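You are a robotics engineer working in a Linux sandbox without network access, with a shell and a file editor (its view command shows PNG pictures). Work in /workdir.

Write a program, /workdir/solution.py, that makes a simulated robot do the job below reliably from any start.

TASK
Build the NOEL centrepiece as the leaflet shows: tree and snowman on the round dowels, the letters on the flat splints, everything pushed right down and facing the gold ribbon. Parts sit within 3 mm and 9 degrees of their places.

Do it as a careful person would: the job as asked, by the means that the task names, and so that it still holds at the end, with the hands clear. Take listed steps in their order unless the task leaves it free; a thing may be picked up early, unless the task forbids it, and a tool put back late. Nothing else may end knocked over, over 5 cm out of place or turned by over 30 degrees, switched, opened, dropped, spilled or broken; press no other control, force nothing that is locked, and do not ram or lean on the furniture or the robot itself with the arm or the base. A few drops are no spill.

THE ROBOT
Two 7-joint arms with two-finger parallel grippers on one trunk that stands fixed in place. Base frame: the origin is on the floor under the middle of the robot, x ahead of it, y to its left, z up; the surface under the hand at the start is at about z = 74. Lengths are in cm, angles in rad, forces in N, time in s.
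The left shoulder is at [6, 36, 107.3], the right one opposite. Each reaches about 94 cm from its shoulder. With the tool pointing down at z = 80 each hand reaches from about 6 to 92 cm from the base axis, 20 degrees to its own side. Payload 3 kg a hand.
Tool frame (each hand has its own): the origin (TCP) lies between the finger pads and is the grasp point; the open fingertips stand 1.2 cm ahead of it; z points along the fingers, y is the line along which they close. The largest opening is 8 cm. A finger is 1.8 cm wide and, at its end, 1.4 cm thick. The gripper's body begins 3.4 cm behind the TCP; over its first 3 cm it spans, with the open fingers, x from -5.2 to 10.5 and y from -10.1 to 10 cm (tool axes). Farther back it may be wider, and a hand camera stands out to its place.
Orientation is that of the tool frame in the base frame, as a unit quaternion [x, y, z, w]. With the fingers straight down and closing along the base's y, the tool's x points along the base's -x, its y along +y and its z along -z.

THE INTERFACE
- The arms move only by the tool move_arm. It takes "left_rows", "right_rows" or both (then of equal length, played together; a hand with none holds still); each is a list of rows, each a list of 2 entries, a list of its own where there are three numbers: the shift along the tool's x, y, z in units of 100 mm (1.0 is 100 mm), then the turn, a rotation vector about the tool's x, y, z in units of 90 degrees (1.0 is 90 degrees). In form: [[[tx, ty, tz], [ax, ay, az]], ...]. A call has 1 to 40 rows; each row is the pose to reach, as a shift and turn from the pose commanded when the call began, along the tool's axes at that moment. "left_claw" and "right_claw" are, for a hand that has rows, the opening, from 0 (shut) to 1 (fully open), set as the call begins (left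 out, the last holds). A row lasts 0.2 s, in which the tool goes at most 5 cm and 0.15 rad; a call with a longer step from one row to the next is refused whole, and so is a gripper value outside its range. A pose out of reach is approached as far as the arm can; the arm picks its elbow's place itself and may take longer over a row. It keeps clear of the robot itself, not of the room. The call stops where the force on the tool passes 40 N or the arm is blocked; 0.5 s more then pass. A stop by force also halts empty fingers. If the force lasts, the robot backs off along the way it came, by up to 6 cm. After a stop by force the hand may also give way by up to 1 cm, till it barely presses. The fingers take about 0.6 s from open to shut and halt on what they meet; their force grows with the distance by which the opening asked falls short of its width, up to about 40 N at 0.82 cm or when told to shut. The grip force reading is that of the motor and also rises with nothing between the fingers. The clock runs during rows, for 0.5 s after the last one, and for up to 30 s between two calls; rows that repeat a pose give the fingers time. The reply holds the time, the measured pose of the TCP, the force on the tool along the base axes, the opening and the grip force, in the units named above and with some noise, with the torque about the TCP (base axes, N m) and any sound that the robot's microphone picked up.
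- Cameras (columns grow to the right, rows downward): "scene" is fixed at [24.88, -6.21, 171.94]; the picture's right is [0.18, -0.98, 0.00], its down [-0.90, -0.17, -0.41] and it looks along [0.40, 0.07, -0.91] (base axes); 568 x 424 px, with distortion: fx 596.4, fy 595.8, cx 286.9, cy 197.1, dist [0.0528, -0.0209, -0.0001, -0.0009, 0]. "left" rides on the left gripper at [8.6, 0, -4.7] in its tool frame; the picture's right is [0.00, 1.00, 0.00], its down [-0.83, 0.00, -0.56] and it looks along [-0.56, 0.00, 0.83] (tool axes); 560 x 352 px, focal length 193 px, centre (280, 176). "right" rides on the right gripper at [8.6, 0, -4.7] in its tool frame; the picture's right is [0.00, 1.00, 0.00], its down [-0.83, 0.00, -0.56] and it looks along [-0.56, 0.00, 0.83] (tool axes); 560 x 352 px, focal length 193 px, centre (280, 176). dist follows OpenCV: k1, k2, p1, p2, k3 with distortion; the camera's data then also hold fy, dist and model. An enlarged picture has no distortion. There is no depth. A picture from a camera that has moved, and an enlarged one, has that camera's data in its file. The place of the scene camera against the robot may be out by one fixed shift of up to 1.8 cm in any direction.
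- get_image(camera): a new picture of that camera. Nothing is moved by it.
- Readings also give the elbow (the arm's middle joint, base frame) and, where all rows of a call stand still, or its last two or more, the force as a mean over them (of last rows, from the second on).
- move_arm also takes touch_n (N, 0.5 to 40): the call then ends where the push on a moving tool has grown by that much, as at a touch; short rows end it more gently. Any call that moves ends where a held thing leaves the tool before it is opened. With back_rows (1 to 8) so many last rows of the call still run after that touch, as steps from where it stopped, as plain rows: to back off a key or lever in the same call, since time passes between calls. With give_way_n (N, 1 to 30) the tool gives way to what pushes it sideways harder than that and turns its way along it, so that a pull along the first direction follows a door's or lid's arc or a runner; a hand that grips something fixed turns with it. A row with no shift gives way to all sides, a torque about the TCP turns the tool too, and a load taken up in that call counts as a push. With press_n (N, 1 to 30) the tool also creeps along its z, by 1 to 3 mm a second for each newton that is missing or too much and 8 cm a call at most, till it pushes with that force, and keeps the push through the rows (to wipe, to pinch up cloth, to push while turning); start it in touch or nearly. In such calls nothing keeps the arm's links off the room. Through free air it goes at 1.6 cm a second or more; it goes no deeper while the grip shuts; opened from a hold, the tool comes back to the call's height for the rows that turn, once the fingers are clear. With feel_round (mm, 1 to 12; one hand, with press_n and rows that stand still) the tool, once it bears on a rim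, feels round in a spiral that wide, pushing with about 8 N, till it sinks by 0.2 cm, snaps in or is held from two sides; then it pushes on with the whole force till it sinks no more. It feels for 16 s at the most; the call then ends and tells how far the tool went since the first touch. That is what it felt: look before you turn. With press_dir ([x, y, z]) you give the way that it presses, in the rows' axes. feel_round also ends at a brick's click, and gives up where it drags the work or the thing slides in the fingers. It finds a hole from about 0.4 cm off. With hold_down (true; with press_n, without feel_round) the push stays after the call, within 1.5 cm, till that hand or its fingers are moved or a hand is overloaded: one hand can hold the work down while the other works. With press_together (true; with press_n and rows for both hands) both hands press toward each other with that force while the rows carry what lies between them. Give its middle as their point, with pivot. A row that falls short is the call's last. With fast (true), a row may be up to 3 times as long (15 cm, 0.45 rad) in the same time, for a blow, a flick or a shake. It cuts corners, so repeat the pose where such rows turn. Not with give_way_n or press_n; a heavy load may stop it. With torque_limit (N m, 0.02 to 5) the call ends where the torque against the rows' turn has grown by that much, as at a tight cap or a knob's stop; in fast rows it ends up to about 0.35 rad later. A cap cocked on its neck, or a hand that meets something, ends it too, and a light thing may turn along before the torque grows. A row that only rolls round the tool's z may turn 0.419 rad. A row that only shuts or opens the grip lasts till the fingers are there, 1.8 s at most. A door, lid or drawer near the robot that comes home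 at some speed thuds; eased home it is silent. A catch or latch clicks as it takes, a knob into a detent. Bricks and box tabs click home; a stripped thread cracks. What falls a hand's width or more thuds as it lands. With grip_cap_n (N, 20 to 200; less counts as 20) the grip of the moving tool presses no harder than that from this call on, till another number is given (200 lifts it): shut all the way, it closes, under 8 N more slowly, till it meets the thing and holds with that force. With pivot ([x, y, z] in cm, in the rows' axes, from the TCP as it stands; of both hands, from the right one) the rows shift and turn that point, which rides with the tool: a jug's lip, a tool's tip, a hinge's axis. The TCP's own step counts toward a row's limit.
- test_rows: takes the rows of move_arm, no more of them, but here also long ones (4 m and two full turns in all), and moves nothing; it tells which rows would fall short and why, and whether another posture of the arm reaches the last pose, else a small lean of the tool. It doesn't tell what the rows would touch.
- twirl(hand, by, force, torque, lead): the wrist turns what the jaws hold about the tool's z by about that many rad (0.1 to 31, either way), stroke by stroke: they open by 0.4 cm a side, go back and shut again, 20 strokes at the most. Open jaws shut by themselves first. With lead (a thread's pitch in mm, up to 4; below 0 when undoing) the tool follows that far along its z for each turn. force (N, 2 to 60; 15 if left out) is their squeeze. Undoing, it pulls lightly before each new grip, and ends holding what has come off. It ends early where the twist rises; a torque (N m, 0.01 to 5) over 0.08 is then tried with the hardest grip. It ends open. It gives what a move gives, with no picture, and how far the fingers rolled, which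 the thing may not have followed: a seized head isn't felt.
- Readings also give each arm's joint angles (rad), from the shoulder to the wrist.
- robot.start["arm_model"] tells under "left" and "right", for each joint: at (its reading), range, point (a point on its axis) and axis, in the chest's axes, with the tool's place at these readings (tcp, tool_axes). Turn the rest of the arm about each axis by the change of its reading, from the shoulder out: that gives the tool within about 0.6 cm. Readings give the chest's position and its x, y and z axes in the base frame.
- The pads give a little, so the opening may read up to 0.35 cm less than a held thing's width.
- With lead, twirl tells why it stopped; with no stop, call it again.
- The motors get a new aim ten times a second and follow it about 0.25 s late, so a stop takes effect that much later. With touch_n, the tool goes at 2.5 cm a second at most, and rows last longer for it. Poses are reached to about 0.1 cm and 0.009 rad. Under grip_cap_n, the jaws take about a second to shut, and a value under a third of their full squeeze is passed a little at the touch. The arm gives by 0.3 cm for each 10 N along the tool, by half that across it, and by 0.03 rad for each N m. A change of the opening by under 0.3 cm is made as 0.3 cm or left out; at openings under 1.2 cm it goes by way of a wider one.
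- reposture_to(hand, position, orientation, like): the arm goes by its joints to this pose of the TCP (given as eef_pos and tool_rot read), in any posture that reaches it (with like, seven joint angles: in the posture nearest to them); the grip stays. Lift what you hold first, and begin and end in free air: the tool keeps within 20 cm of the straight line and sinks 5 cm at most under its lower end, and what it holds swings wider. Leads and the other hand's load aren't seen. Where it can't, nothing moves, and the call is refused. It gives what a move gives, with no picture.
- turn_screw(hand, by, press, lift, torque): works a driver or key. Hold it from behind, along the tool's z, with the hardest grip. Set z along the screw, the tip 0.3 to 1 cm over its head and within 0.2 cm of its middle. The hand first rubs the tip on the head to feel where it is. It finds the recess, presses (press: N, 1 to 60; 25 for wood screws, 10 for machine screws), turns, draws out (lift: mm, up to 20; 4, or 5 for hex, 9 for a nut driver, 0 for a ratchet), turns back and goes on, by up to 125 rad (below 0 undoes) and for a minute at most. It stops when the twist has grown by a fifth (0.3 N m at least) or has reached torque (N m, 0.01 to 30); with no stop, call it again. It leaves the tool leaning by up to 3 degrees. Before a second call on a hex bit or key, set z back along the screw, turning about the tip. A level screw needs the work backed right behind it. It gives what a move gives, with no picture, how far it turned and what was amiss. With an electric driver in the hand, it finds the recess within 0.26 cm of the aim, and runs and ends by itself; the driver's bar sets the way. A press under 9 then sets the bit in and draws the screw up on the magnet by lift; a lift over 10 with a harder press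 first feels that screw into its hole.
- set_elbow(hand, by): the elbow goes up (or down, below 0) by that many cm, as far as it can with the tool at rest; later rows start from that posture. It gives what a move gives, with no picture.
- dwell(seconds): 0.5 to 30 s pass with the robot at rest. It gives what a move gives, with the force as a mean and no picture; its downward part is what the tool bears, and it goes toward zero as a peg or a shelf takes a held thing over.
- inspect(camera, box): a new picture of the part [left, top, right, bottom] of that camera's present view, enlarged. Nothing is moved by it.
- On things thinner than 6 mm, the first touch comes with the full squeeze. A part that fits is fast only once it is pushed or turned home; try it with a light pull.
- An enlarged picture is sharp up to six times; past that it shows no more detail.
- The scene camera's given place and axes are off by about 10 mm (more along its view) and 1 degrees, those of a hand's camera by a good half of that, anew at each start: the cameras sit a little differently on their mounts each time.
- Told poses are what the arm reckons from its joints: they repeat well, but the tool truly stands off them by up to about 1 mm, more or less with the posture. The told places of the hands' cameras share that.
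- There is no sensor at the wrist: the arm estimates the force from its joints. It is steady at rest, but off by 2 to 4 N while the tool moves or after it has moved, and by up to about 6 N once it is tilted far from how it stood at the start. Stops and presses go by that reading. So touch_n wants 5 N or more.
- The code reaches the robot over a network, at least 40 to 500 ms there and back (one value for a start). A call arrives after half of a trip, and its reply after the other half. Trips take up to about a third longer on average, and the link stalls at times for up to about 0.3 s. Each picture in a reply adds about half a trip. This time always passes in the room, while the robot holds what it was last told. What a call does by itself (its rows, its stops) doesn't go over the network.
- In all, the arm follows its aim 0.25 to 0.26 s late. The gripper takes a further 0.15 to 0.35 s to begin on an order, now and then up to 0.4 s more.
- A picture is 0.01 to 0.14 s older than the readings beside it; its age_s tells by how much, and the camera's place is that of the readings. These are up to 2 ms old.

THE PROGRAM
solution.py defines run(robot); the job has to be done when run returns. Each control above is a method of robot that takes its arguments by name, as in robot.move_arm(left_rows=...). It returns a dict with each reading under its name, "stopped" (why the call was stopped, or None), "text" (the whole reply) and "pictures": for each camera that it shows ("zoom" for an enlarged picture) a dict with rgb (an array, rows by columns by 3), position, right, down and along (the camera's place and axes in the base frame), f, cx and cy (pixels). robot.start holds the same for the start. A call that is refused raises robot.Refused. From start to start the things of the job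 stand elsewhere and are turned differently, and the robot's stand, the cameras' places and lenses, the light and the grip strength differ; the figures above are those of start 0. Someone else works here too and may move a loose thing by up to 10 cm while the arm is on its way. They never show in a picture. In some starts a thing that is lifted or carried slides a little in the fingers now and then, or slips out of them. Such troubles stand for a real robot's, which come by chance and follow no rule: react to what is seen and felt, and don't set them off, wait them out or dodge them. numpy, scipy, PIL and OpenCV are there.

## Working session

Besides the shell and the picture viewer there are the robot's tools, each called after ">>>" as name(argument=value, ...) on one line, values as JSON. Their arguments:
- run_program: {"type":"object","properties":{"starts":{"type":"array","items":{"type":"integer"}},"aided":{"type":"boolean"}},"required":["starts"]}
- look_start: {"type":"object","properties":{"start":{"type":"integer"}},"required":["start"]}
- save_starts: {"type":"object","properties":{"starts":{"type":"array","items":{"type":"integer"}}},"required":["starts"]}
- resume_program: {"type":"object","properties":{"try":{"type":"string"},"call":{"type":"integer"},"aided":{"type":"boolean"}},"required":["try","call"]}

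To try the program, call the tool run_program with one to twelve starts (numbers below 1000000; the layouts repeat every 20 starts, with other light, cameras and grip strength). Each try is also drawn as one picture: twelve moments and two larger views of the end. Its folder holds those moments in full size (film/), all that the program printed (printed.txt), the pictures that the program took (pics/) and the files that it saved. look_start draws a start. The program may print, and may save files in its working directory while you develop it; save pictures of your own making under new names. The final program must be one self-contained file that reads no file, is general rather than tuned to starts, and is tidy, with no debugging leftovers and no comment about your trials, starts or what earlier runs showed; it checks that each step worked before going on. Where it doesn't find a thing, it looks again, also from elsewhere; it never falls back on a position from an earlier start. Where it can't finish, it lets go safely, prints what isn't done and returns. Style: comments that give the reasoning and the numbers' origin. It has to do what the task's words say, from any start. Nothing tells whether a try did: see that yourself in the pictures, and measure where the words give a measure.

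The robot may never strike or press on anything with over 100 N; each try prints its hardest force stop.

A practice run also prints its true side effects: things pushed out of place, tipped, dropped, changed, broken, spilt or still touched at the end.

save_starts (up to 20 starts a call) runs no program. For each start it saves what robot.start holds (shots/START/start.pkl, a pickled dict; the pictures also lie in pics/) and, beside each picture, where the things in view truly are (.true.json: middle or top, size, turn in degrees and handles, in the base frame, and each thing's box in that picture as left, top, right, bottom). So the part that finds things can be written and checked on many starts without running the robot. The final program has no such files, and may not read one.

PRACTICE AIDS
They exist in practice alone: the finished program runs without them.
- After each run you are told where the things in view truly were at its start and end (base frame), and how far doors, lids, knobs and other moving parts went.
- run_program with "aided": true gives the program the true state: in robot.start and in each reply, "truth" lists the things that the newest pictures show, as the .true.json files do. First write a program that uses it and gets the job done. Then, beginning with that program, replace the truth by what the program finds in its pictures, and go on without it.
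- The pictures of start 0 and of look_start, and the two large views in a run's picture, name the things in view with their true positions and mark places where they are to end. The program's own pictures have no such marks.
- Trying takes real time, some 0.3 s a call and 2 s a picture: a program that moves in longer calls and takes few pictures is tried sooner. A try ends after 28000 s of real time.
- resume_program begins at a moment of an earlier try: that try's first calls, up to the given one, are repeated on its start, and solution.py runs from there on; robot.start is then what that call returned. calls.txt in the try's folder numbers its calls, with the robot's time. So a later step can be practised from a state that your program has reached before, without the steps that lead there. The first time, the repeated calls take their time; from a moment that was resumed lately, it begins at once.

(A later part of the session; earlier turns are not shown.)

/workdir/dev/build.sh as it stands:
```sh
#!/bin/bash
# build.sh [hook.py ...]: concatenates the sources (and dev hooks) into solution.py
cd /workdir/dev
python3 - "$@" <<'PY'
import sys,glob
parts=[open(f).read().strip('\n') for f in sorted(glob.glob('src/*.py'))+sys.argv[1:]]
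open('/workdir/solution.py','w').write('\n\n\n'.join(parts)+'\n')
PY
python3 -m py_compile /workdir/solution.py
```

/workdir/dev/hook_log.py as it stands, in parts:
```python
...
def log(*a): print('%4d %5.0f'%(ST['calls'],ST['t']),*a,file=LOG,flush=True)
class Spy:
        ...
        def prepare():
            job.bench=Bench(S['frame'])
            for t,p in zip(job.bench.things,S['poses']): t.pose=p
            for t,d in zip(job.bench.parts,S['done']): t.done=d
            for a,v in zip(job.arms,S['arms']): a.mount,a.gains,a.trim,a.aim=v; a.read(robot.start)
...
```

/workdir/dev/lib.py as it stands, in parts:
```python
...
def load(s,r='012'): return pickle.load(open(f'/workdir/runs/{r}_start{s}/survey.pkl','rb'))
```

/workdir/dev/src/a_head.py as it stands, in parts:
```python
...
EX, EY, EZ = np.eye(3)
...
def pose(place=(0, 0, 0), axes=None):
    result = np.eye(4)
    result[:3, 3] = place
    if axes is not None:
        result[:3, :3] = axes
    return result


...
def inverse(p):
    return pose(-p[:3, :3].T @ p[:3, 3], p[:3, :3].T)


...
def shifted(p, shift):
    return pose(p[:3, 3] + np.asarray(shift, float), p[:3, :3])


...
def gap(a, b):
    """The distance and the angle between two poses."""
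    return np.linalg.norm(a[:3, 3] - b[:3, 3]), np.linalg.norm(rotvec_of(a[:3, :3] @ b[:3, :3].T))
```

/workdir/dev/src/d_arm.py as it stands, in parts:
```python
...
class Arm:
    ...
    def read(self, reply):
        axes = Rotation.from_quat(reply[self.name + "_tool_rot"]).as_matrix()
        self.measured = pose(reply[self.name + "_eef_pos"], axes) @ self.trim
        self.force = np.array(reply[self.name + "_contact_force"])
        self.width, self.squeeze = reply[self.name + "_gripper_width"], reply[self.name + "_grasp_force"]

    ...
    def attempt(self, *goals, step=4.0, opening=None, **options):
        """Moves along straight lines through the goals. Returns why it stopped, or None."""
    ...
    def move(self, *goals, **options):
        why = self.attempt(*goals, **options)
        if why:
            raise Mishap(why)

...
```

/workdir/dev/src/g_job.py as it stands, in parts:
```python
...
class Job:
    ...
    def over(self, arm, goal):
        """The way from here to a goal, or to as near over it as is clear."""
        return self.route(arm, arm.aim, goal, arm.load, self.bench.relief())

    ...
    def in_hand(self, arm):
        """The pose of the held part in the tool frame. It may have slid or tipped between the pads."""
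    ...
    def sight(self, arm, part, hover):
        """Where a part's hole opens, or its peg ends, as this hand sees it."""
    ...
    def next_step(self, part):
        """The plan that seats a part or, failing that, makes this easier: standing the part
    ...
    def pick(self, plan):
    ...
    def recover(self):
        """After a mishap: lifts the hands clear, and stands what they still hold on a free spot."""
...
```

View /tmp/m.png

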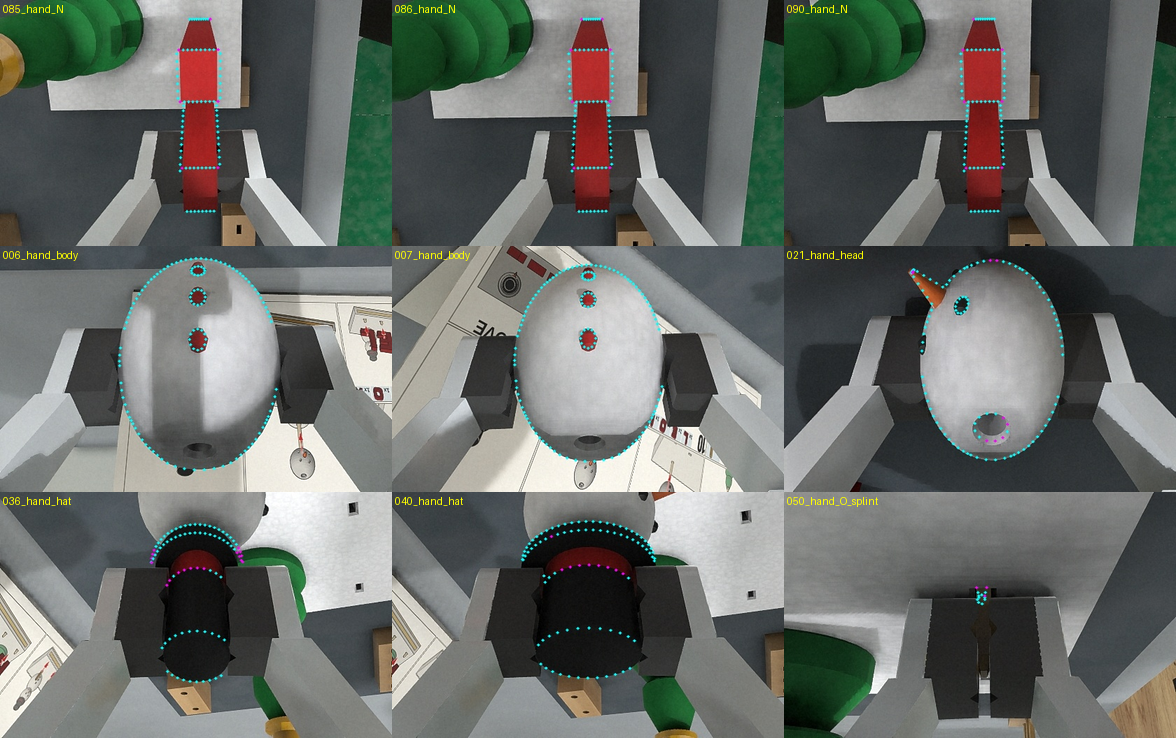

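```bash
cd /workdir; cat dev/exp4.py dev/exp5.py | cut -c1-220; for r in 013 014 015 016; do echo == $r; cut -c1-170 runs/${r}_start4/printed.txt | tail -32; done
```

```text
def run(robot):
    (L,R),D=setup(robot,4)
    def test(a,name,c,foot,size,gz,yaw):
        a.move(shifted(a.aim,(0,0,95-a.aim[2,3])),tool_pose((*c,95),yaw),opening=min(size+1.6,8))
        g=tool_pose((*c,foot+gz),yaw)
        a.move(g,settle=1)
        for mode,o,kw in (('pos1.0',size-1.0,dict(grip_cap_n=200)),('cap20',0,dict(grip_cap_n=20)),('full',0,dict(grip_cap_n=200))):
            print(name,mode,end=': ')
            hold(a,o,3,**kw); print(a.width,a.squeeze,end=' | ')
            for i in range(3):
                hold(a,None,2); print(a.width,a.squeeze,end=' | ')
            why=a.move(shifted(g,(0,0,4))); print('up',a.width,a.squeeze,why and why[:60])
            a.picture(near(a.aim[:3,3]-(0,0,1),3))
            a.move(g,step=1); hold(a,min(size+1.6,8))
    test(L,'large',(34.9,27.8),74.9,4.4,1.3,0)
    test(L,'smallest',(42.8,8.8),74.9,2.5,1.3,0)
    L.move(shifted(L.aim,(0,0,15)),tool_pose((36,44,108)))
    test(R,'body',(68.3,-35.5),74.0,4.7,2.25,np.radians(-165+180))
    test(R,'head',(54.7,-34.7),74.9,3.7,1.75,np.radians(-124+90))
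    test(R,'hat',(60.2,-46.2),74.9,2.1,1.6,0)
    test(R,'O',(43.5,-29.1),74.9,2.0,5.3,np.radians(-63))
def viewpoint(target, distance, yaw, slant):
    tool = tool_pose((0, 0, 0), yaw)
    sight = tool[:3, :3] @ (-np.sin(slant),0,np.cos(slant))
    return shifted(tool, target - sight * distance - tool[:3, :3] @ MOUNT[:3, 3])
def run(robot):
    (L,R),D=setup(robot,4)
    out={}
    def pack(v): return dict(tool=v.tool,f=v.f,middle=v.middle,rgb=v.rgb,opening=v.opening)
    def ring(a,name,c,r,extra=0):
        c=np.array(c,float); out[name]=[]
        away=c-a.shoulder; mid=np.arctan2(away[1],away[0])-a.side*0.785
        ys=np.linspace(-2.6,2.6,6)*(1 if len(out)%2 else -1)
        for i,y in enumerate(ys):
            sl=(0.55,0.85)[i%2]
            g=viewpoint(c,(13.5+extra)/np.cos(sl),mid+y,sl)
            if i==0: a.move(shifted(a.aim,(0,0,94-a.aim[2,3])),shifted(g,(0,0,94-g[2,3])))
            why=a.move(g,settle=1,touch_n=None) if 0 else a.move(g,settle=1)
            if why: print(name,why)
            out[name].append(pack(a.picture(c+r*np.r_[np.eye(3),-np.eye(3)])))
    R.move(tool_pose((36,-44,112)))
    for n,c,r,e in (('largest',(50.8,9,75.9),3.6,4),('smallest',(42.8,8.8,75.9),2,0),('small',(33.3,-.6,75.7),2.5,0),('large',(34.9,27.8,75.9),3,0),('star',(62.3,13.7,77.1),3,3),('splint',(39.3,21.8,77),2,0),('srack',(39
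        ring(L,n,c,r,e)
    L.move(shifted(L.aim,(0,0,10)),tool_pose((36,44,112)))
    for n,c,r,e in (('body',(68.3,-35.5,76.2),3.2,2),('head',(54.7,-34.7,76.6),3.2,1),('hat',(60.2,-46.2,75.9),2.4,1),('N',(49.2,-43.6,78),4.6,0),('O',(43.5,-29.1,78),4.6,0),('E',(35.9,-46.1,78),4.6,0),('L',(50.8,-27.9,7
        ring(R,n,c,r,e)
    pickle.dump(out,open('rings.pkl','wb'))
== 013
None z 80.62 lag [-0.02  0.    0.01] F [0. 0. 0.] w 0.22 sq 23.1 
None z 80.29 lag [-0.03  0.   -0.02] F [0.9 0.  0.5] w 0.22 sq 22.6 
None z 80.05 lag [-0.02  0.02  0.04] F [ 0.7 -0.6  1.1] w 0.22 sq 23.0 
None z 79.73 lag [-0.03  0.    0.02] F [ 0.6 -0.5  0.4] w 0.22 sq 23.0 
None z 79.37 lag [-0.02  0.02 -0.04] F [ 0.2  0.5 -0.2] w 0.22 sq 22.8 
None z 79.15 lag [0.   0.03 0.04] F [-0.1  0.8 -0.1] w 0.22 sq 23.2 
None z 78.84 lag [-0.04  0.02  0.03] F [ 0.7 -0.2  0.3] w 0.22 sq 22.9 
    amboo splint [39.3, 21.8, 76.5] yaw -90.0 tilt 0 [74.9, 78.1]
    amboo splint [39.3, 19.2, 76.5] yaw -90.0 tilt 0 [74.9, 78.1]
    amboo splint [42.2, 0.7, 77.2] yaw -90.0 tilt 0 [75.6, 78.8]
grip z 78.0 lag [-0.03  0.03  0.  ] F [1.7 0.1 0.8] w 0.22 sq 23.2 
None z 80.6 lag [-0.   -0.02 -0.  ] F [0.6 0.2 1.1] w 0.22 sq 22.8 
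None z 79.98 lag [-0.    0.01 -0.02] F [ 1.6 -0.5  0.3] w 0.22 sq 22.9 
None z 79.41 lag [ 0.03 -0.01  0.01] F [ 0.7 -0.1 -0.1] w 0.22 sq 22.9 
None z 78.81 lag [-0.02  0.    0.01] F [-1.6  2.   4. ] w 0.22 sq 22.7 
    amboo splint [39.3, 21.8, 76.5] yaw -90.0 tilt 0 [74.9, 78.1]
    amboo splint [39.3, 19.2, 76.5] yaw -90.0 tilt 0 [74.9, 78.1]
    amboo splint [42.2, -7.4, 77.2] yaw -90.0 tilt 0 [75.6, 78.8]
grip z 77.98 lag [-0.02  0.   -0.01] F [ 1.  -1.   0.2] w 0.22 sq 22.8 
None z 80.59 lag [ 0.04 -0.06  0.  ] F [0.9 0.4 0.6] w 0.22 sq 22.9 
None z 79.95 lag [-0.06  0.01 -0.04] F [0.5 0.5 2.2] w 0.22 sq 22.8 
None z 79.35 lag [ 0.02  0.01 -0.04] F [-1.1  0.5  1. ] w 0.22 sq 23.2 
None z 78.87 lag [-0.03  0.    0.08] F [-0.6  2.2  5. ] w 0.22 sq 23.0 
    amboo splint [39.3, 21.8, 76.5] yaw -90.0 tilt 0 [74.9, 78.1]
    amboo splint [42.2, -13.4, 77.2] yaw -90.0 tilt 0 [75.6, 78.8]
grip z 78.09 lag [-0.05  0.01  0.07] F [ 1.3 -1.1 -0.1] w 0.22 sq 22.5 
None z 80.57 lag [ 0.05  0.03 -0.03] F [ 2.5  1.6 -0.3] w 0.22 sq 22.5 
None z 79.97 lag [ 0.06  0.01 -0.03] F [2.2 0.4 0. ] w 0.22 sq 23.1 
None z 79.31 lag [ 0.03  0.05 -0.09] F [0.5 0.7 0.5] w 0.22 sq 22.7 
None z 78.89 lag [0.04 0.03 0.09] F [0.5 0.3 3.1] w 0.22 sq 22.8 
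    amboo splint [42.3, -19.1, 77.2] yaw -90.0 tilt 0 [75.6, 78.8]
    amboo splint [42.2, -13.4, 77.2] yaw -90.0 tilt 0 [75.6, 78.8]
== 014
0 4.5 0.8
0.3 4.25 0.4
0.6 3.2 6.5
0.9 3.6 0.0
1.2 3.17 20.3
e grip z 80.08 lag [0.01 0.01 0.01] F [ 0.1  1.  -1. ] w 3.89 sq 3.1 
None z 83.97 lag [-0.01  0.02  0.08] F [-0.4  0.6  1.7] w 3.82 sq 0.7 
None z 83.65 lag [-0.01  0.01  0.06] F [-0.2 -0.3  2.1] w 3.82 sq 1.7 
None z 83.42 lag [ 0.   -0.03  0.13] F [ 0.2 -0.1  3.1] w 3.82 sq 1.1 
None z 83.06 lag [-0.03 -0.04  0.07] F [0.6 1.1 5.6] w 3.85 sq 2.3 
None z 82.91 lag [0.   0.02 0.22] F [0.2 1.2 2. ] w 3.89 sq 3.2 
None z 82.61 lag [0.02 0.08 0.22] F [1.3 0.6 7.2] w 3.89 sq 3.0 
None z 82.35 lag [0.06 0.02 0.26] F [ 0.4 -0.9 14.5] w 3.89 sq 3.9 
    red letter e [42.0, -9.8, 81.3] yaw 89.0 tilt 122 [77.7, 84.8]
o grip z 79.94 lag [0. 0. 0.] F [1.2 1.6 1.1] w 1.33 sq 5.1 
stopped in row 2 (right hand): the held thing left the tool; the commanded pose is now the measured one z 85.63 lag [0. 0. 0.] F [ 0.5 -0.2 -0.1] w 1.4 sq 1.4 thud
None z 85.35 lag [ 0.03 -0.03  0.02] F [ 0.7 -1.   0.7] w 1.48 sq 3.1 
None z 85.04 lag [ 0.03 -0.02  0.01] F [ 0.5 -0.4  0.4] w 1.48 sq 2.3 
None z 84.72 lag [ 0.04 -0.04 -0.01] F [ 0.5 -0.6  1.1] w 1.48 sq 3.1 
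None z 84.46 lag [ 0.03 -0.04  0.03] F [ 0.7 -1.1  2.1] w 1.48 sq 3.0 
None z 84.17 lag [ 0.03 -0.03  0.04] F [0.3 0.3 2.3] w 1.48 sq 2.6 
None z 83.81 lag [ 0.02 -0.02 -0.02] F [ 0.7 -0.3  1.4] w 1.48 sq 3.5 
    red letter o [46.3, -12.0, 78.7] yaw -168.0 tilt 90 [77.7, 79.7]
n grip z 79.94 lag [0. 0. 0.] F [ 0.9 -0.2  0.1] w 1.08 sq 13.7 
None z 83.88 lag [ 0.02  0.01 -0.01] F [0.4 1.  0.7] w 1.51 sq 3.2 
None z 83.71 lag [0.04 0.02 0.12] F [-0.2  1.2  1.1] w 1.51 sq 3.1 
None z 83.43 lag [0.03 0.02 0.14] F [0.4 1.6 1.9] w 1.55 sq 4.5 
None z 83.05 lag [0.02 0.03 0.06] F [1.  0.9 1.3] w 1.55 sq 4.1 
None z 82.74 lag [ 0.04 -0.    0.05] F [0.6 1.  1.4] w 1.55 sq 4.1 
None z 82.43 lag [0.03 0.02 0.04] F [0.2 1.  1.4] w 1.55 sq 4.3 
None z 82.18 lag [0.06 0.02 0.09] F [0.5 1.5 0.9] w 1.51 sq 2.8 
    red letter n [42.2, -1.1, 80.8] yaw -90.0 tilt 0 [77.7, 83.9]
== 015
dowel z 85.16 lag [ 0.08  0.1  -0.12] F [ 0.9  0.9 -0.1] w 0.54 sq 22.9 
dowel z 85.25 lag [ 0.08 -0.02 -0.02] F [0.8 0.  1.6] w 0.54 sq 23.5 
   0.3 5.0 2.3;   0.6 4.86 2.8;   0.9 4.36 3.9;
  lag [ 0.01  0.01 -0.03] -0.3  lag [ 0.01 -0.04  0.14] 4.8  lag [-0.02  0.05 -0.03] -0.3  lag [0.   0.04 0.06] 0.8  lag [-0.02  0.02 -0.01] 0.2
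largest z 85.1 lag [-0.02  0.02  0.  ] F [ 0.6 -0.1  0.3] w 7.02 sq 0.0 
    en tree tier [48.4, -2.7, 78.7] yaw -90.0 tilt 0 [77.7, 79.7]
   0.3 3.96 3.1;   0.6 3.31 10.2;   0.9 2.99 11.6;
  lag [-0.01 -0.01  0.02] -0.2  lag [-0.03 -0.03 -0.  ] 1.1  lag [-0.05 -0.06 -0.  ] 0.6  lag [-0.   -0.04  0.04] 0.4  lag [-0.04 -0.01  0.02] 0.8
large g z 85.11 lag [-0.05 -0.    0.01] F [ 0.3 -0.2  0.9] w 6.05 sq 0.1 
    en tree tier [34.8, 27.8, 75.9] yaw 89.0 tilt 0 [74.9, 76.9]
   0.3 1.69 11.6;   0.6 2.02 3.5;
  lag [-0.01  0.01  0.01] 1.5  lag [ 0.02 -0.01  0.02] 0.7  lag [ 0.   -0.01  0.04] 1.0  lag [ 0.02 -0.02 -0.01] 1.7  lag [ 0.   -0.03 -0.  ] 0.2
smallest z 85.1 lag [-0.01 -0.03  0.01] F [ 1.2 -0.2  0.3] w 4.07 sq 0.1 
    en tree tier [48.4, -2.7, 80.7] yaw -90.0 tilt 0 [79.7, 81.7]
   1.0 0.97 23.2;
  lag [ 0.04  0.   -0.04] 1.5  lag [ 0.01  0.   -0.02] 2.1  lag [ 0.16 -0.13  0.41] 8.0  lag [ 0.28 -0.25  0.9 ] 17.7
star z 88.83 lag [ 0.31 -0.25  1.05] F [ 0.7  0.7 -0.1] w 2.59 sq 0.1 
    ld tree star [48.8, -2.9, 87.6] yaw 90.0 tilt 4 [85.3, 90.0]
   0.3 3.67 5.4;   0.6 3.96 1.1;   0.9 3.31 10.8;
  lag [ 0.01 -0.02  0.03] 1.0  lag [0.01 0.01 0.03] 1.6  lag [ 0.01 -0.03 -0.02] 1.8  lag [ 0.04 -0.01 -0.  ] 1.2  lag [ 0.03 -0.03 -0.04] 1.9  lag [-0.04  0.04 -0.01] 0.
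body z 85.04 lag [ 0.03 -0.05  0.04] F [-1.2  0.   2. ] w 6.3 sq 0.1 
    snowman body [68.7, -35.4, 76.2] yaw -165.0 tilt 0 [74.0, 78.5]
   0.3 3.38 2.1;   0.6 4.1 0.0;   0.9 2.66 3.7;
  lag [ 0.08 -0.02  0.05] 1.3  lag [-0.01  0.   -0.  ] 1.4  lag [ 0.04  0.   -0.01] 2.5  lag [ 0.01  0.01 -0.03] -0.3  lag [-0.    0.03 -0.02] -0.7  lag [-0.01  0.01 -0.0
head z 85.1 lag [-0.01  0.01 -0.01] F [ 1.4  0.3 -0.5] w 5.33 sq 0.1 
    snowman head [53.9, -14.5, 76.7] yaw -159.0 tilt 65 [74.3, 79.1]
   0.3 1.48 13.5;   0.6 1.66 6.8;   0.9 1.48 11.6;
  lag [ 0.02 -0.02  0.02] 1.1  lag [ 0.01 -0.01 -0.05] 0.1  lag [0.15 0.04 0.27] 6.6
hat z 87.07 lag [0.16 0.07 0.37] F [-0.9 -0.6 -0.7] w 3.67 sq 0.1 
     snowman hat [48.6, -16.9, 86.4] yaw 100.0 tilt 2 [85.3, 87.6]
== 016
large pos1.0: 3.02 13.6 | 3.53 5.3 | 3.53 5.5 | 3.53 5.8 | up 3.53 6.0 None
large cap20: 2.95 15.9 | 2.81 15.4 | 2.81 15.5 | 2.81 15.3 | up 2.81 15.5 None
large full: 2.66 21.6 | 2.66 21.3 | 2.66 21.4 | 2.66 21.2 | up 2.66 21.4 None
smallest pos1.0: 1.73 9.8 | 1.73 9.9 | 1.73 9.8 | 1.73 9.9 | up 1.73 10.0 None
smallest cap20: 1.51 19.2 | 1.51 19.3 | 1.51 18.4 | 1.51 18.7 | up 1.51 18.5 None
smallest full: 1.48 23.0 | 1.48 22.5 | 1.48 23.0 | 1.48 22.6 | up 1.48 22.8 None
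body pos1.0: 3.78 1.6 | 3.82 2.0 | 3.78 1.1 | 3.67 2.5 | up 3.67 2.3 None
body cap20: 2.81 16.6 | 2.45 16.6 | 2.41 16.4 | 2.41 16.0 | up 2.41 16.6 None
body full: 2.34 20.7 | 2.3 21.1 | 2.3 20.6 | 2.3 21.1 | up 2.3 21.0 None
head pos1.0: 2.56 2.9 | 2.81 3.0 | 2.77 3.4 | 2.77 2.6 | up 2.77 3.1 None
head cap20: 2.16 8.4 | 1.84 16.7 | 1.84 16.7 | 1.84 16.8 | up 1.84 16.6 None
head full: 1.76 21.5 | 1.76 21.3 | 1.76 20.9 | 1.76 21.1 | up 1.76 21.5 None
hat pos1.0: 1.44 13.4 | 1.44 13.3 | 1.44 13.1 | 1.44 13.3 | up 1.44 13.0 None
hat cap20: 1.33 22.7 | 1.3 22.6 | 1.3 23.4 | 1.3 23.1 | up 1.3 23.2 None
hat full: 1.3 22.9 | 1.3 23.4 | 1.3 22.8 | 1.3 23.0 | up 1.3 22.9 None
O pos1.0: 1.15 9.0 | 1.15 9.2 | 1.15 8.9 | 1.15 8.2 | up 1.15 8.6 None
O cap20: 1.01 18.0 | 1.01 17.7 | 1.01 18.1 | 1.01 18.3 | up 1.01 17.7 None
O full: 0.97 23.6 | 0.97 23.0 | 0.97 23.1 | 0.97 22.3 | up 0.97 22.1 None
```

```bash
cd /workdir/dev; cat > hook_let.py <<'E'
def series(arm,cmd,cap,n=5):
    arm.attempt(*[arm.aim]*3,opening=cmd,grip_cap_n=cap); out=[(arm.width,arm.squeeze)]
    for _ in range(n): arm.read(arm.robot.dwell(seconds=0.5)); out.append((arm.width,arm.squeeze))
    log('   series',cmd,cap,' '.join('%.2f/%.0f'%o for o in out))
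def exact(arm,goal):
    arm.move(goal,step=1.0); e=(goal-arm.measured)[:3,3]
    arm.move(shifted(goal,e*(1,1,0))); log('   exact',e,'->',(goal-arm.measured)[:3,3]); return e*(1,1,0)
def work(job):
    job.prepare(); b=job.bench
    for idx,cmd,cap in ((14,1.0,200),(16,0,20),(17,1.25,200)):
        part=b.parts[idx]; part.grips=[g for g in part.grips if g.width==2.0]
        try:
            plan=job.next_step(part)
            if gap(plan.goal,b.seat(part))[0]>0.01: log('not direct',part.name); continue
            arm=plan.arm; oc=arm.claw; arm.claw=lambda o,**k: series(arm,cmd,cap); job.pick(plan); arm.claw=oc
            seat=plan.goal; hover=shifted(seat@inverse(arm.load.pose),EZ*(part.depth+4))
            entry=pose(job.sight(arm,part,hover),seat[:3,:3]); arm.move(*job.over(arm,hover))
            tool=inverse(job.in_hand(arm)); arm.move(shifted(entry,EZ*1.2)@tool,step=1.5)
            for dx in (0,0.07,-0.07,0.14,-0.14):
                tool=inverse(job.in_hand(arm)); g=shifted(entry,(dx,0,0))@tool
                g=shifted(g,exact(arm,shifted(g,EZ*0.35))); F0=arm.force
                for z in (-0.1,-0.25,-0.4,-0.55,-0.7,-0.85):
                    why=arm.attempt(shifted(g,EZ*z),step=0.08)
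                    log('    dx',dx,'z',z,'lag',(arm.measured-shifted(g,EZ*z))[:3,3],'F',arm.force-F0,'w',arm.width,arm.squeeze)
                    if arm.force[2]-F0[2]>17: break
                job.in_hand(arm)
                arm.attempt(shifted(g,EZ*0.6),step=0.3)
            job.recover()
        except Mishap as e: log('fail',e); job.recover()
Job.work=work
E
echo /workdir/runs/026_start4/state_14.pkl > resume.txt; ./build.sh hook_log.py hook_let.py
```

```text
(no output)
```

>>> resume_program(try="026_start4", call=786)

```text
start 4: the program ran to its end; ended at 1227 s after 191 calls; force stops 1, the hardest at 40 N; side effects: noel hat is still touched; picture: runs/027_start4/film.png
truly, at the start (base frame, cm): round bamboo dowel middle [59.1, 18.9, 80.4], turned -90.0 degrees; round bamboo dowel middle [59.1, 15.0, 80.4], turned -90.0 degrees; flat bamboo splint middle [39.3, 21.8, 76.5], turned -90.0 degrees; flat bamboo splint middle [39.3, 19.2, 76.5], turned -90.0 degrees; largest green tree tier middle [50.8, 9.0, 75.9], turned -90.0 degrees; large green tree tier middle [34.9, 27.8, 75.9], turned 79.0 degrees; small green tree tier middle [33.3, -0.6, 75.7], turned -169.0 degrees; smallest green tree tier middle [42.8, 8.8, 75.9], turned -90.0 degrees; gold tree star middle [62.3, 13.7, 77.1], turned 97.0 degrees; snowman body middle [68.3, -35.5, 76.2], turned -165.0 degrees; snowman head middle [54.7, -34.7, 76.6], turned -124.0 degrees; black snowman hat middle [60.2, -46.2, 75.9], turned 101.0 degrees; red letter n middle [49.2, -43.6, 78.0], turned 164.0 degrees; red letter o middle [43.5, -29.1, 78.0], turned -63.0 degrees; red letter e middle [35.9, -46.1, 78.0], turned 28.0 degrees; red letter l middle [50.8, -27.9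, 78.0], turned 93.0 degrees
truly, at the end (base frame, cm): round bamboo dowel middle [48.3, -17.3, 81.0], turned -134.0 degrees; flat bamboo splint middle [42.1, -13.5, 77.2], turned -90.0 degrees; flat bamboo splint middle [42.2, 0.6, 77.2], turned -90.0 degrees; flat bamboo splint middle [42.2, -7.5, 77.2], turned -89.0 degrees; largest green tree tier middle [48.4, -2.9, 78.7], turned -105.0 degrees; large green tree tier middle [48.4, -2.9, 80.7], turned -65.0 degrees; small green tree tier middle [48.4, -2.9, 82.7], turned -20.0 degrees; smallest green tree tier middle [48.4, -2.9, 84.7], turned -110.0 degrees; gold tree star middle [50.5, -11.4, 79.2], turned 100.0 degrees; snowman body middle [48.3, -17.2, 80.0], turned -82.0 degrees; snowman head middle [47.7, -17.3, 83.8], turned -87.0 degrees; black snowman hat middle [48.2, -17.3, 86.4], turned 149.0 degrees; red letter n middle [47.8, 11.5, 78.0], turned 45.0 degrees; red letter o middle [58.8, -17.9, 78.0], turned -179.0 degrees; red letter e middle [35.9, -46.1, 78.0], turned 28.0 degrees; red letter l middle [50.8, -27.9, 78.0], turned 93.0 degrees
```

```bash
cd /workdir; grep -v refit runs/027_start4/log.txt | cut -c6-125 | sed 's/ \+/ /g' | sed -n 1,150p
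```

```text
 0 PICK the N right cost 1.59 w 2.0 open 3.4 at [0. 0. 5.3] from [ 49.2 -43.7 77.8] yaw -15 to [42.2 0.7 77.6] ya
 996 series 1.0 200 1.15/10 1.15/9 1.15/10 1.15/9 1.15/9 1.15/9
 996 hand w 1.15 N 8.9 rel [-0.03 0.07 -0.01] [0.1 0.1 0.1] [3] sc 0.99 seen 16 n 1 z 80.34 F [1.2 1.8 0.2]
 1000 hand w 1.15 N 9.6 rel [-0.02 0.07 -0.01] [0.1 0.2 0.2] [4] sc 0.99 seen 16 n 1 z 83.30 F [ 1.2 -1.1 -1.3]
 1008 sight [ 0.01 -0.01 0.04] [5] sc 0.82 seen 4 d [-0.06 -0.06 0.03] r [ 0. 0. -0.3] n1
 1010 hand w 1.15 N 9.1 rel [-0.03 0.07 -0.01] [0.1 0.1 0.2] [6] sc 0.98 seen 16 n 1 z 97.08 F [-1.3 1.1 0.9]
 1012 hand w 1.15 N 9.6 rel [-0.03 0.07 -0.01] [0.2 0.1 0.2] [7] sc 0.98 seen 17 n 1 z 85.45 F [-1.8 -0.3 1.1]
 1015 exact [ 0.17 -0.28 0.03] -> [ 0. -0.02 0.03]
 1017 dx 0 z -0.1 lag [-0.15 0.35 0.03] F [-0.3 -0.3 2.6] w 1.15 9.9
 1018 dx 0 z -0.25 lag [-0.15 0.38 0.11] F [-0.4 -0.7 4.4] w 1.15 9.1
 1020 dx 0 z -0.4 lag [-0.11 0.42 0.19] F [-0.3 -1.1 7. ] w 1.15 8.9
 1021 dx 0 z -0.55 lag [-0.13 0.43 0.23] F [-0.4 -0.7 8.8] w 1.15 9.6
 1022 dx 0 z -0.7 lag [-0.11 0.45 0.33] F [-1. -0.5 9.5] w 1.15 9.2
 1024 dx 0 z -0.85 lag [-0.16 0.29 -0. ] F [-1.2 -0.1 0.2] w 1.22 11.1
 1024 hand w 1.22 N 11.1 rel [0.55 0.01 1.03] [ 0.3 -16.3 -0.2] [8] sc 0.73 seen 18 n 39 z 83.46 F [-2.8 1.2 1.4]
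 1027 hand w 1.15 N 8.5 rel [0.52 0.02 1.01] [ 0.3 -18. -0.2] [9] sc 0.75 seen 18 n 1 z 84.83 F [-2.2 0.9 -0.9]
 1030 exact [ 0.16 -0.31 0.01] -> [ 0.07 -0.02 0.01]
 1032 dx 0.07 z -0.1 lag [-0.21 0.32 -0.02] F [ 0. -0.5 1.2] w 1.15 8.7
 1033 dx 0.07 z -0.25 lag [-0.23 0.32 -0.11] F [-0.1 -0.8 1.9] w 1.15 8.6
 1034 dx 0.07 z -0.4 lag [-0.22 0.33 -0.02] F [ 0. -1.1 1.3] w 1.15 9.3
 1036 dx 0.07 z -0.55 lag [-0.22 0.31 -0.02] F [ 0.1 -0.3 1.3] w 1.15 9.0
 1037 dx 0.07 z -0.7 lag [-0.19 0.33 -0.01] F [0.3 0. 1. ] w 1.15 8.8
 1038 dx 0.07 z -0.85 lag [-0.2 0.33 -0.03] F [ 0.6 -0.1 0.9] w 1.15 8.7
 1038 hand w 1.15 N 8.7 rel [0.52 0.02 1. ] [ 0.4 -18.1 -0.2] [10] sc 0.75 seen 18 n 1 z 83.79 F [-2.1 1.4 2. ]
 1040 hand w 1.15 N 8.6 rel [0.53 0.02 0.99] [ 0.4 -18.2 -0.2] [11] sc 0.75 seen 18 n 1 z 85.16 F [-2.7 0.2 -0.5]
 1042 exact [ 0.2 -0.32 0.04] -> [-0.01 0.01 0.03]
 1044 dx -0.07 z -0.1 lag [-0.17 0.32 0. ] F [ 1.3 -0.4 1.4] w 1.15 8.8
 1046 dx -0.07 z -0.25 lag [-0.19 0.34 0.02] F [ 1.5 -1.4 1.2] w 1.15 8.8
 1047 dx -0.07 z -0.4 lag [-0.21 0.36 -0.06] F [ 0.8 -1.2 1.6] w 1.15 9.0
 1048 dx -0.07 z -0.55 lag [-0.2 0.36 0. ] F [ 0.4 -1.5 2.4] w 1.15 8.7
 1050 dx -0.07 z -0.7 lag [-0.19 0.37 0. ] F [ 1.4 -1.8 2.6] w 1.15 8.6
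 1051 dx -0.07 z -0.85 lag [-0.19 0.36 -0.04] F [ 1. -1.5 2.6] w 1.15 9.5
 1051 hand w 1.15 N 9.5 rel [0.53 0.03 0.99] [ 0.4 -18.1 -0.2] [12] sc 0.75 seen 18 n 1 z 83.70 F [-1.2 0.9 3.1]
 1053 hand w 1.15 N 8.8 rel [0.53 0.02 1. ] [ 0.4 -18.2 -0.2] [13] sc 0.75 seen 18 n 1 z 85.27 F [-2.2 0.2 -2.1]
 1055 exact [ 0.17 -0.35 0.03] -> [ 0.02 0.01 -0.01]
 1057 dx 0.14 z -0.1 lag [-0.22 0.32 0.01] F [ 0. -1.1 2.1] w 1.15 8.5
 1058 dx 0.14 z -0.25 lag [-0.21 0.35 -0. ] F [-0.5 -2.1 2.3] w 1.15 9.6
 1060 dx 0.14 z -0.4 lag [-0.23 0.35 0.01] F [ 0. -2.5 2.8] w 1.15 8.6
 1061 dx 0.14 z -0.55 lag [-0.21 0.34 -0.05] F [-0.1 -1.6 2.7] w 1.15 9.4
 1062 dx 0.14 z -0.7 lag [-0.2 0.36 -0. ] F [-0.3 -1.7 3.2] w 1.15 9.1
 1064 dx 0.14 z -0.85 lag [-0.2 0.35 0.02] F [-0.2 -2. 2.9] w 1.15 8.9
 1064 hand w 1.15 N 8.9 rel [0.53 0.02 1. ] [ 0.4 -18. -0.2] [14] sc 0.75 seen 18 n 1 z 83.83 F [-3.2 0.3 3.1]
 1066 hand w 1.15 N 8.5 rel [0.53 0.02 1. ] [ 0.4 -18.1 -0.2] [15] sc 0.75 seen 18 n 1 z 85.21 F [-3.2 0.7 -1.6]
 1068 exact [ 0.17 -0.35 -0. ] -> [0. 0.05 0.03]
 1070 dx -0.14 z -0.1 lag [-0.21 0.33 -0.04] F [-1.2 -1.2 1.9] w 1.15 8.4
 1071 dx -0.14 z -0.25 lag [-0.2 0.33 0.03] F [-1.6 -1.4 1.8] w 1.15 9.0
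 1072 dx -0.14 z -0.4 lag [-0.19 0.36 0.01] F [-1.1 -1.1 1.9] w 1.15 8.9
 1074 dx -0.14 z -0.55 lag [-0.21 0.34 0.01] F [-1. -1.5 1.8] w 1.15 9.4
 1075 dx -0.14 z -0.7 lag [-0.2 0.34 0.01] F [-1.4 -1.8 1.8] w 1.15 9.2
 1076 dx -0.14 z -0.85 lag [-0.19 0.36 0.03] F [-1.4 -1.4 2.4] w 1.15 8.5
 1076 hand w 1.15 N 8.5 rel [0.53 0.02 0.99] [ 0.4 -18.1 -0.2] [16] sc 0.75 seen 18 n 1 z 83.84 F [-3.6 1. 2.3]
 1081 hand w 1.15 N 8.7 rel [0.52 0.02 1. ] [ 0.4 -18.1 -0.2] [17] sc 0.75 seen 18 n 1 z 86.16 F [-2.5 0.5 -0.3]
 1089 hand w 1.15 N 9.3 rel [0.54 0.03 0.98] [ 0.4 -18.5 -0.2] [18] sc 0.76 seen 18 n 1 z 93.04 F [-0.1 0. -3.5]
 1098 test right hand would fall short: row 7, 8, 9, 10, 11, 12, 13, 14, 15, 16 (row 7: joint 5, 6 at its end (1 is a
 1098 test right hand would fall short: row 2, 4, 5, 6, 7, 8, 9, 10 (row 2: joint 3 at its end (1 is at the shoulder)
 1098 test right hand would fall short: row 2, 3 (row 2: joint 3 at its end (1 is at the shoulder); short by 1.7 cm a
 1098 test right hand would fall short: row 3, 4, 7, 8, 9, 10, 11, 12, 13, 14, 15 (row 3: joint 3 at its end (1 is at
 1098 test right hand would fall short: row 2, 4, 5, 6, 7, 8, 9, 10 (row 2: joint 3 at its end (1 is at the shoulder)
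 1098 test right hand would fall short: row 7, 8, 9, 10 (row 7: joint 5, 6 at its end (1 is at the shoulder); short b
 1109 test left hand would fall short: row 7, 8, 9, 10, 11, 12, 13 (row 7: joint 7 at its end (1 is at the shoulder);
 1109 PICK the O right cost 1.77 w 2.0 open 3.4 at [0. 0. 5.3] from [ 43.5 -29.1 77.8] yaw 117 to [42.2 -7.4 77.6] ya
 1130 series 0 20 1.01/18 1.01/18 1.01/18 1.01/18 1.01/18 1.01/17
 1130 hand w 1.01 N 17.4 rel [0.18 0.07 0.01] [0.5 1.7 0.8] [21] sc 0.98 seen 16 n 1 z 80.46 F [0.1 4. 3.2]
 1133 hand w 1.01 N 17.7 rel [0.18 0.07 0.01] [0.5 1.7 0.7] [22] sc 0.99 seen 16 n 1 z 83.40 F [ 2.8 1.8 -1.1]
 1138 sight [-0.03 -0.1 0.11] [23] sc 0.98 seen 7 d [-0.11 -0.15 0.03] r [-0.1 -0.2 0.9] n1
 1140 hand w 1.01 N 17.7 rel [0.18 0.07 0.02] [0.5 1.7 0.6] [24] sc 0.95 seen 16 n 1 z 95.81 F [ 1.8 2.7 -2.3]
 1142 hand w 1.01 N 17.7 rel [0.18 0.07 0.01] [0.5 1.6 0.6] [25] sc 0.95 seen 16 n 1 z 85.64 F [ 1.9 1.7 -2. ]
 1145 exact [ 0.29 -0.35 0. ] -> [ 0.02 0.03 -0.01]
 1147 dx 0 z -0.1 lag [-0.26 0.37 0.05] F [ 1.8 -1.6 3.5] w 1.01 18.1
 1148 dx 0 z -0.25 lag [-0.26 0.35 0.19] F [ 1.8 -1.5 4.7] w 1.01 17.4
 1149 dx 0 z -0.4 lag [-0.27 0.33 0.22] F [ 1.9 -1.6 7.4] w 1.01 17.8
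 1151 dx 0 z -0.55 lag [-0.28 0.33 0.32] F [ 2.1 -1.8 9.1] w 1.01 17.3
 1152 play the arm fell short miss 0.66 0.005 trim [ 0.06 0.02 -0.14]
 1152 dx 0 z -0.7 lag [-0.3 0.38 0.45] F [ 2.2 -1.9 11.5] w 1.01 18.3
 1155 dx 0 z -0.85 lag [0.21 0.01 0.12] F [ 4.2 1.1 15.5] w 1.01 18.1
 1155 hand w 1.01 N 18.1 rel [0.17 0.08 0.01] [0.8 1.6 0.2] [26] sc 0.94 seen 16 n 1 z 83.66 F [ 3.8 3.4 13.9]
 1157 hand w 1.01 N 17.6 rel [ 0.14 0.07 -0.11] [ 0.8 2.3 -0. ] [27] sc 0.92 seen 17 n 1 z 84.65 F [ 2. 1.8 -2.7]
 1159 exact [-0.07 0.05 0.44] -> [0.03 0.01 0.44]
 1162 dx 0.07 z -0.1 lag [ 0.07 -0.09 -0.17] F [-0.8 -0.7 5.6] w 1.01 17.7
 1163 dx 0.07 z -0.25 lag [-0.01 -0.04 -0.09] F [-1.1 -1.4 8.9] w 1.01 18.0
 1164 dx 0.07 z -0.4 lag [ 0.05 -0.03 0. ] F [-1.8 -1. 11. ] w 1.01 17.6
 1165 dx 0.07 z -0.55 lag [ 0.05 -0.03 0.09] F [-1.7 -0.9 13.3] w 1.01 17.6
 1166 dx 0.07 z -0.7 lag [ 0.06 -0.02 0.18] F [-1.9 -0.5 15.7] w 1.01 18.2
 1168 dx 0.07 z -0.85 lag [0.05 0.03 0.22] F [-1.9 0.2 16.6] w 1.01 18.1
 1168 hand w 1.01 N 18.1 rel [ 0.09 0.07 -0.22] [-0.1 2.6 1.8] [28] sc 0.86 seen 17 n 1 z 83.65 F [ 0.5 0.5 15.6]
 1170 hand w 1.01 N 17.8 rel [ 0.08 0.08 -0.19] [ 1.1 2.2 -0.4] [29] sc 0.94 seen 17 n 1 z 84.58 F [ 2.2 0.5 -4.3]
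 1172 exact [-0.08 0.04 0.37] -> [ 0. -0.03 0.4 ]
 1175 dx -0.07 z -0.1 lag [ 0.08 -0.04 -0.19] F [-0.5 0.1 7.7] w 1.01 17.3
 1176 dx -0.07 z -0.25 lag [ 0.05 0.04 -0.1 ] F [-0.4 0. 10.1] w 1.01 17.8
 1177 dx -0.07 z -0.4 lag [ 0.04 0.07 -0.03] F [-0.1 -0.1 12. ] w 1.01 17.5
 1178 dx -0.07 z -0.55 lag [0.08 0.06 0.03] F [-0.5 0. 14.9] w 1.01 17.8
 1180 dx -0.07 z -0.7 lag [ 0.08 -0.01 0.17] F [-0.4 -1.1 18.2] w 1.01 17.9
 1180 hand w 1.01 N 17.9 rel [ 0.08 0.08 -0.23] [ 1. 2.8 -0.1] [30] sc 0.92 seen 17 n 1 z 83.70 F [ 2.5 0. 15.8]
 1182 hand w 1.01 N 17.2 rel [ 0.08 0.06 -0.22] [0.2 2.5 1.5] [31] sc 0.93 seen 17 n 1 z 84.33 F [ 0.8 2.1 -3.6]
 1184 exact [-0.04 0.03 0.45] -> [-0.04 0.03 0.45]
 1186 dx 0.14 z -0.1 lag [ 0.05 -0.02 -0.21] F [-0.1 0.1 4.8] w 1.01 17.2
 1188 dx 0.14 z -0.25 lag [ 0.04 -0.01 -0.12] F [-0.4 0. 7.6] w 1.01 17.4
 1189 dx 0.14 z -0.4 lag [ 0.02 -0. -0.04] F [-0.4 0. 10.5] w 1.01 17.8
 1190 dx 0.14 z -0.55 lag [0. 0.03 0.06] F [-0.2 -0.4 13.2] w 1.01 17.9
 1191 dx 0.14 z -0.7 lag [0.02 0.06 0.15] F [ 0.4 -0.6 15.1] w 1.01 17.7
 1192 dx 0.14 z -0.85 lag [0.05 0.07 0.22] F [ 1.5 -0.2 16.1] w 1.01 17.8
 1192 hand w 1.01 N 17.8 rel [ 0.05 0.07 -0.24] [0.8 2.9 0. ] [32] sc 0.94 seen 17 n 1 z 83.62 F [ 2.1 2.2 16.3]
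 1195 hand w 1.01 N 17.5 rel [ 0.06 0.06 -0.27] [0.1 3.5 1.5] [33] sc 0.95 seen 17 n 1 z 84.35 F [ 2.4 1.5 -3.5]
 1197 exact [-0.07 -0.03 0.41] -> [0.01 0.01 0.39]
 1199 dx -0.14 z -0.1 lag [ 0.05 0.05 -0.27] F [-0.4 -0.1 4.6] w 1.01 17.5
 1200 dx -0.14 z -0.25 lag [ 0.05 0.07 -0.19] F [-0.4 -0.3 7.5] w 1.01 17.2
 1202 dx -0.14 z -0.4 lag [ 0.05 0.1 -0.09] F [-0.4 -0.6 10.4] w 1.01 17.4
 1203 dx -0.14 z -0.55 lag [0.09 0.02 0.02] F [-0.7 0.5 14.2] w 1.01 18.0
 1204 dx -0.14 z -0.7 lag [0.11 0.03 0.13] F [-1.7 -0.2 16.7] w 1.01 17.9
 1205 dx -0.14 z -0.85 lag [0.1 0.04 0.2 ] F [-0.7 0.3 19.5] w 1.01 17.5
 1205 hand w 1.01 N 17.5 rel [-0.08 0.07 0.02] [ 0.5 -2.3 0.1] [34] sc 0.89 seen 15 n 1 z 83.50 F [ 1.3 1.2 18.9]
 1210 hand w 1.01 N 18.3 rel [-0.12 0.07 0.05] [ 0.7 -1.8 -0.4] [35] sc 0.88 seen 15 n 1 z 88.77 F [ 0.8 0.2 -2. ]
 1216 hand w 1.01 N 17.8 rel [-0.11 0.07 0.04] [ 0.7 -1.9 -0.1] [36] sc 0.87 seen 15 n 1 z 93.84 F [-3.6 0.6 -2.5]
 1218 STOP row 6 (right hand): the force on the tool passed its limit at 40 N (the readings are from after the stop) 
 1218 MISHAP set_down stopped in row 6 (right hand): the force on the tool passed its limit at 40 N (the readings are 
 1221 not direct the E
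 1221 END cpu 12 real 374 {'test_rows': (16, 20), 'move_arm': (125, 313), 'get_image': (2, 1), 'inspect': (38, 20), 'dwe
```

View /workdir/runs/027_start4/film.png

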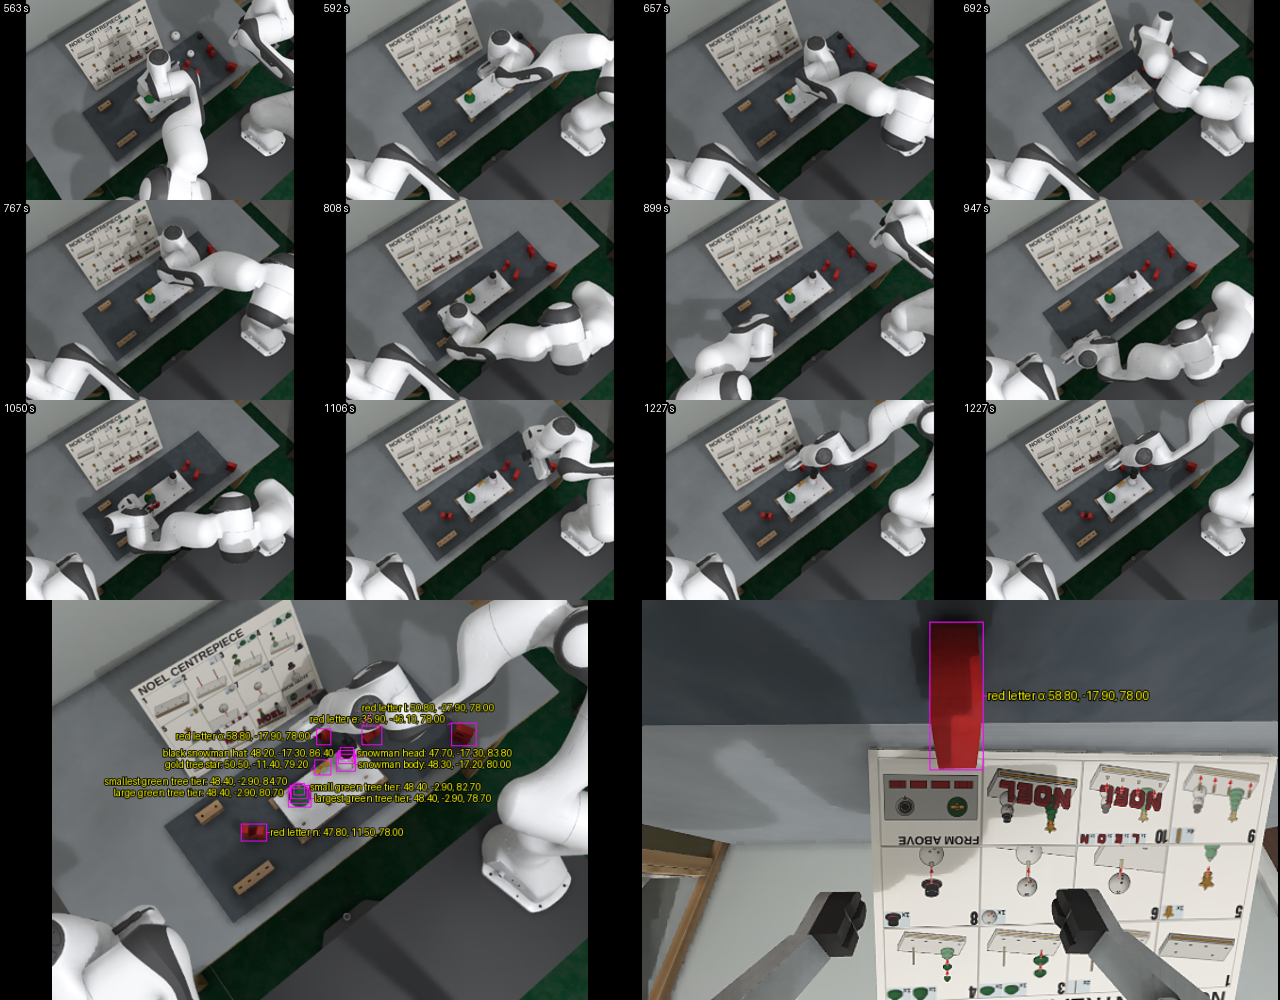

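```bash
cd /workdir; grep -v refit runs/027_start4/log.txt | grep -E "PICK the O|STOP|test" | cut -c1-260; sed -n '/PICK the N right cost 1.57/,/examine/p' runs/026_start4/log.txt | grep "hand w" | cut -c1-120
```

```text
 879  1098    test right hand would fall short: row 7, 8, 9, 10, 11, 12, 13, 14, 15, 16 (row 7: joint 5, 6 at its end (1 is at the shoulder); short by 0.8 cm and 1.082 rad; another posture 
 880  1098    test right hand would fall short: row 2, 4, 5, 6, 7, 8, 9, 10 (row 2: joint 3 at its end (1 is at the shoulder); short by 3.0 cm and 0.157 rad; another posture of the arm reac
 881  1098    test right hand would fall short: row 2, 3 (row 2: joint 3 at its end (1 is at the shoulder); short by 1.7 cm and 0.087 rad; another posture of the arm reaches the last pose)
 882  1098    test right hand would fall short: row 3, 4, 7, 8, 9, 10, 11, 12, 13, 14, 15 (row 3: joint 3 at its end (1 is at the shoulder); short by 0.9 cm and 0.122 rad; another posture o
 883  1098    test right hand would fall short: row 2, 4, 5, 6, 7, 8, 9, 10 (row 2: joint 3 at its end (1 is at the shoulder); short by 3.1 cm and 0.175 rad; another posture of the arm reac
 884  1098    test right hand would fall short: row 7, 8, 9, 10 (row 7: joint 5, 6 at its end (1 is at the shoulder); short by 1.1 cm and 1.536 rad; another posture of the arm reaches the l
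 887  1109    test left hand would fall short: row 7, 8, 9, 10, 11, 12, 13 (row 7: joint 7 at its end (1 is at the shoulder); short by 1.5 cm and 0.803 rad; another posture of the arm reach
 888  1109 PICK the O right cost 1.77 w 2.0 open 3.4 at [0.  0.  5.3] from [ 43.5 -29.1  77.8] yaw 117 to [42.2 -7.4 77.6] yaw 90 lean [36. -0.] rise 0.00
 975  1218    STOP row 6 (right hand): the force on the tool passed its limit at 40 N (the readings are from after the stop) [] [59.78, -17.86, 88.37] [-2.8, 0.0, -1.6]
 977  1221 END cpu 12 real 374 {'test_rows': (16, 20), 'move_arm': (125, 313), 'get_image': (2, 1), 'inspect': (38, 20), 'dwell': (10, 10)}
 926  1167    hand w 4.0 N 2.2 rel [0.   0.06 0.03] [0.1 0.1 0.2] [116] sc 0.98 seen 39 n 1 z 80.10 F [-3.9 -0.6 -3. ]
 929  1171    hand w 4.0 N 2.3 rel [-0.    0.06  0.03] [0.1 0.2 0.2] [117] sc 0.99 seen 39 n 1 z 83.08 F [-0.5 -0.1 -3.5
 937  1178    hand w 4.0 N 2.0 rel [-0.01  0.06  0.04] [0.1 0.2 0.2] [119] sc 0.98 seen 39 n 1 z 87.89 F [-1.6 -0.5 -1.6
 939  1181    hand w 4.0 N 1.8 rel [-0.01  0.06  0.03] [0.1 0.1 0.1] [120] sc 0.98 seen 39 n 1 z 85.26 F [-1.7  1.9  0.1
 942  1185    hand w 4.07 N 2.0 rel [-0.31  0.03 -0.23] [-2.1 -0.2 -0.4] [121] sc 0.80 seen 36 n 1 z 83.52 F [-0.4  1.2 
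 951  1193    hand w 4.07 N 2.3 rel [-0.09  0.05 -0.46] [-2.  -0.8 -0.1] [123] sc 0.94 seen 39 n 1 z 87.70 F [ 0.  -1.  
 953  1195    hand w 4.07 N 2.1 rel [-0.08  0.05 -0.48] [-1.9 -0.9 -0.2] [124] sc 0.94 seen 39 n 1 z 84.75 F [-0.5  0.6 
 956  1199    hand w 4.07 N 2.3 rel [-0.53  0.03 -0.33] [-2.4 -0.3 -0.5] [125] sc 0.77 seen 34 n 1 z 83.10 F [-2.4 -0.1 
 960  1204    hand w 4.82 N 0.9 rel [-0.55 -0.09 -1.01] [-5.9 -1.3 -0.2] [126] sc 0.92 seen 30 n 3 z 82.28 F [-2.5  2.3 
```

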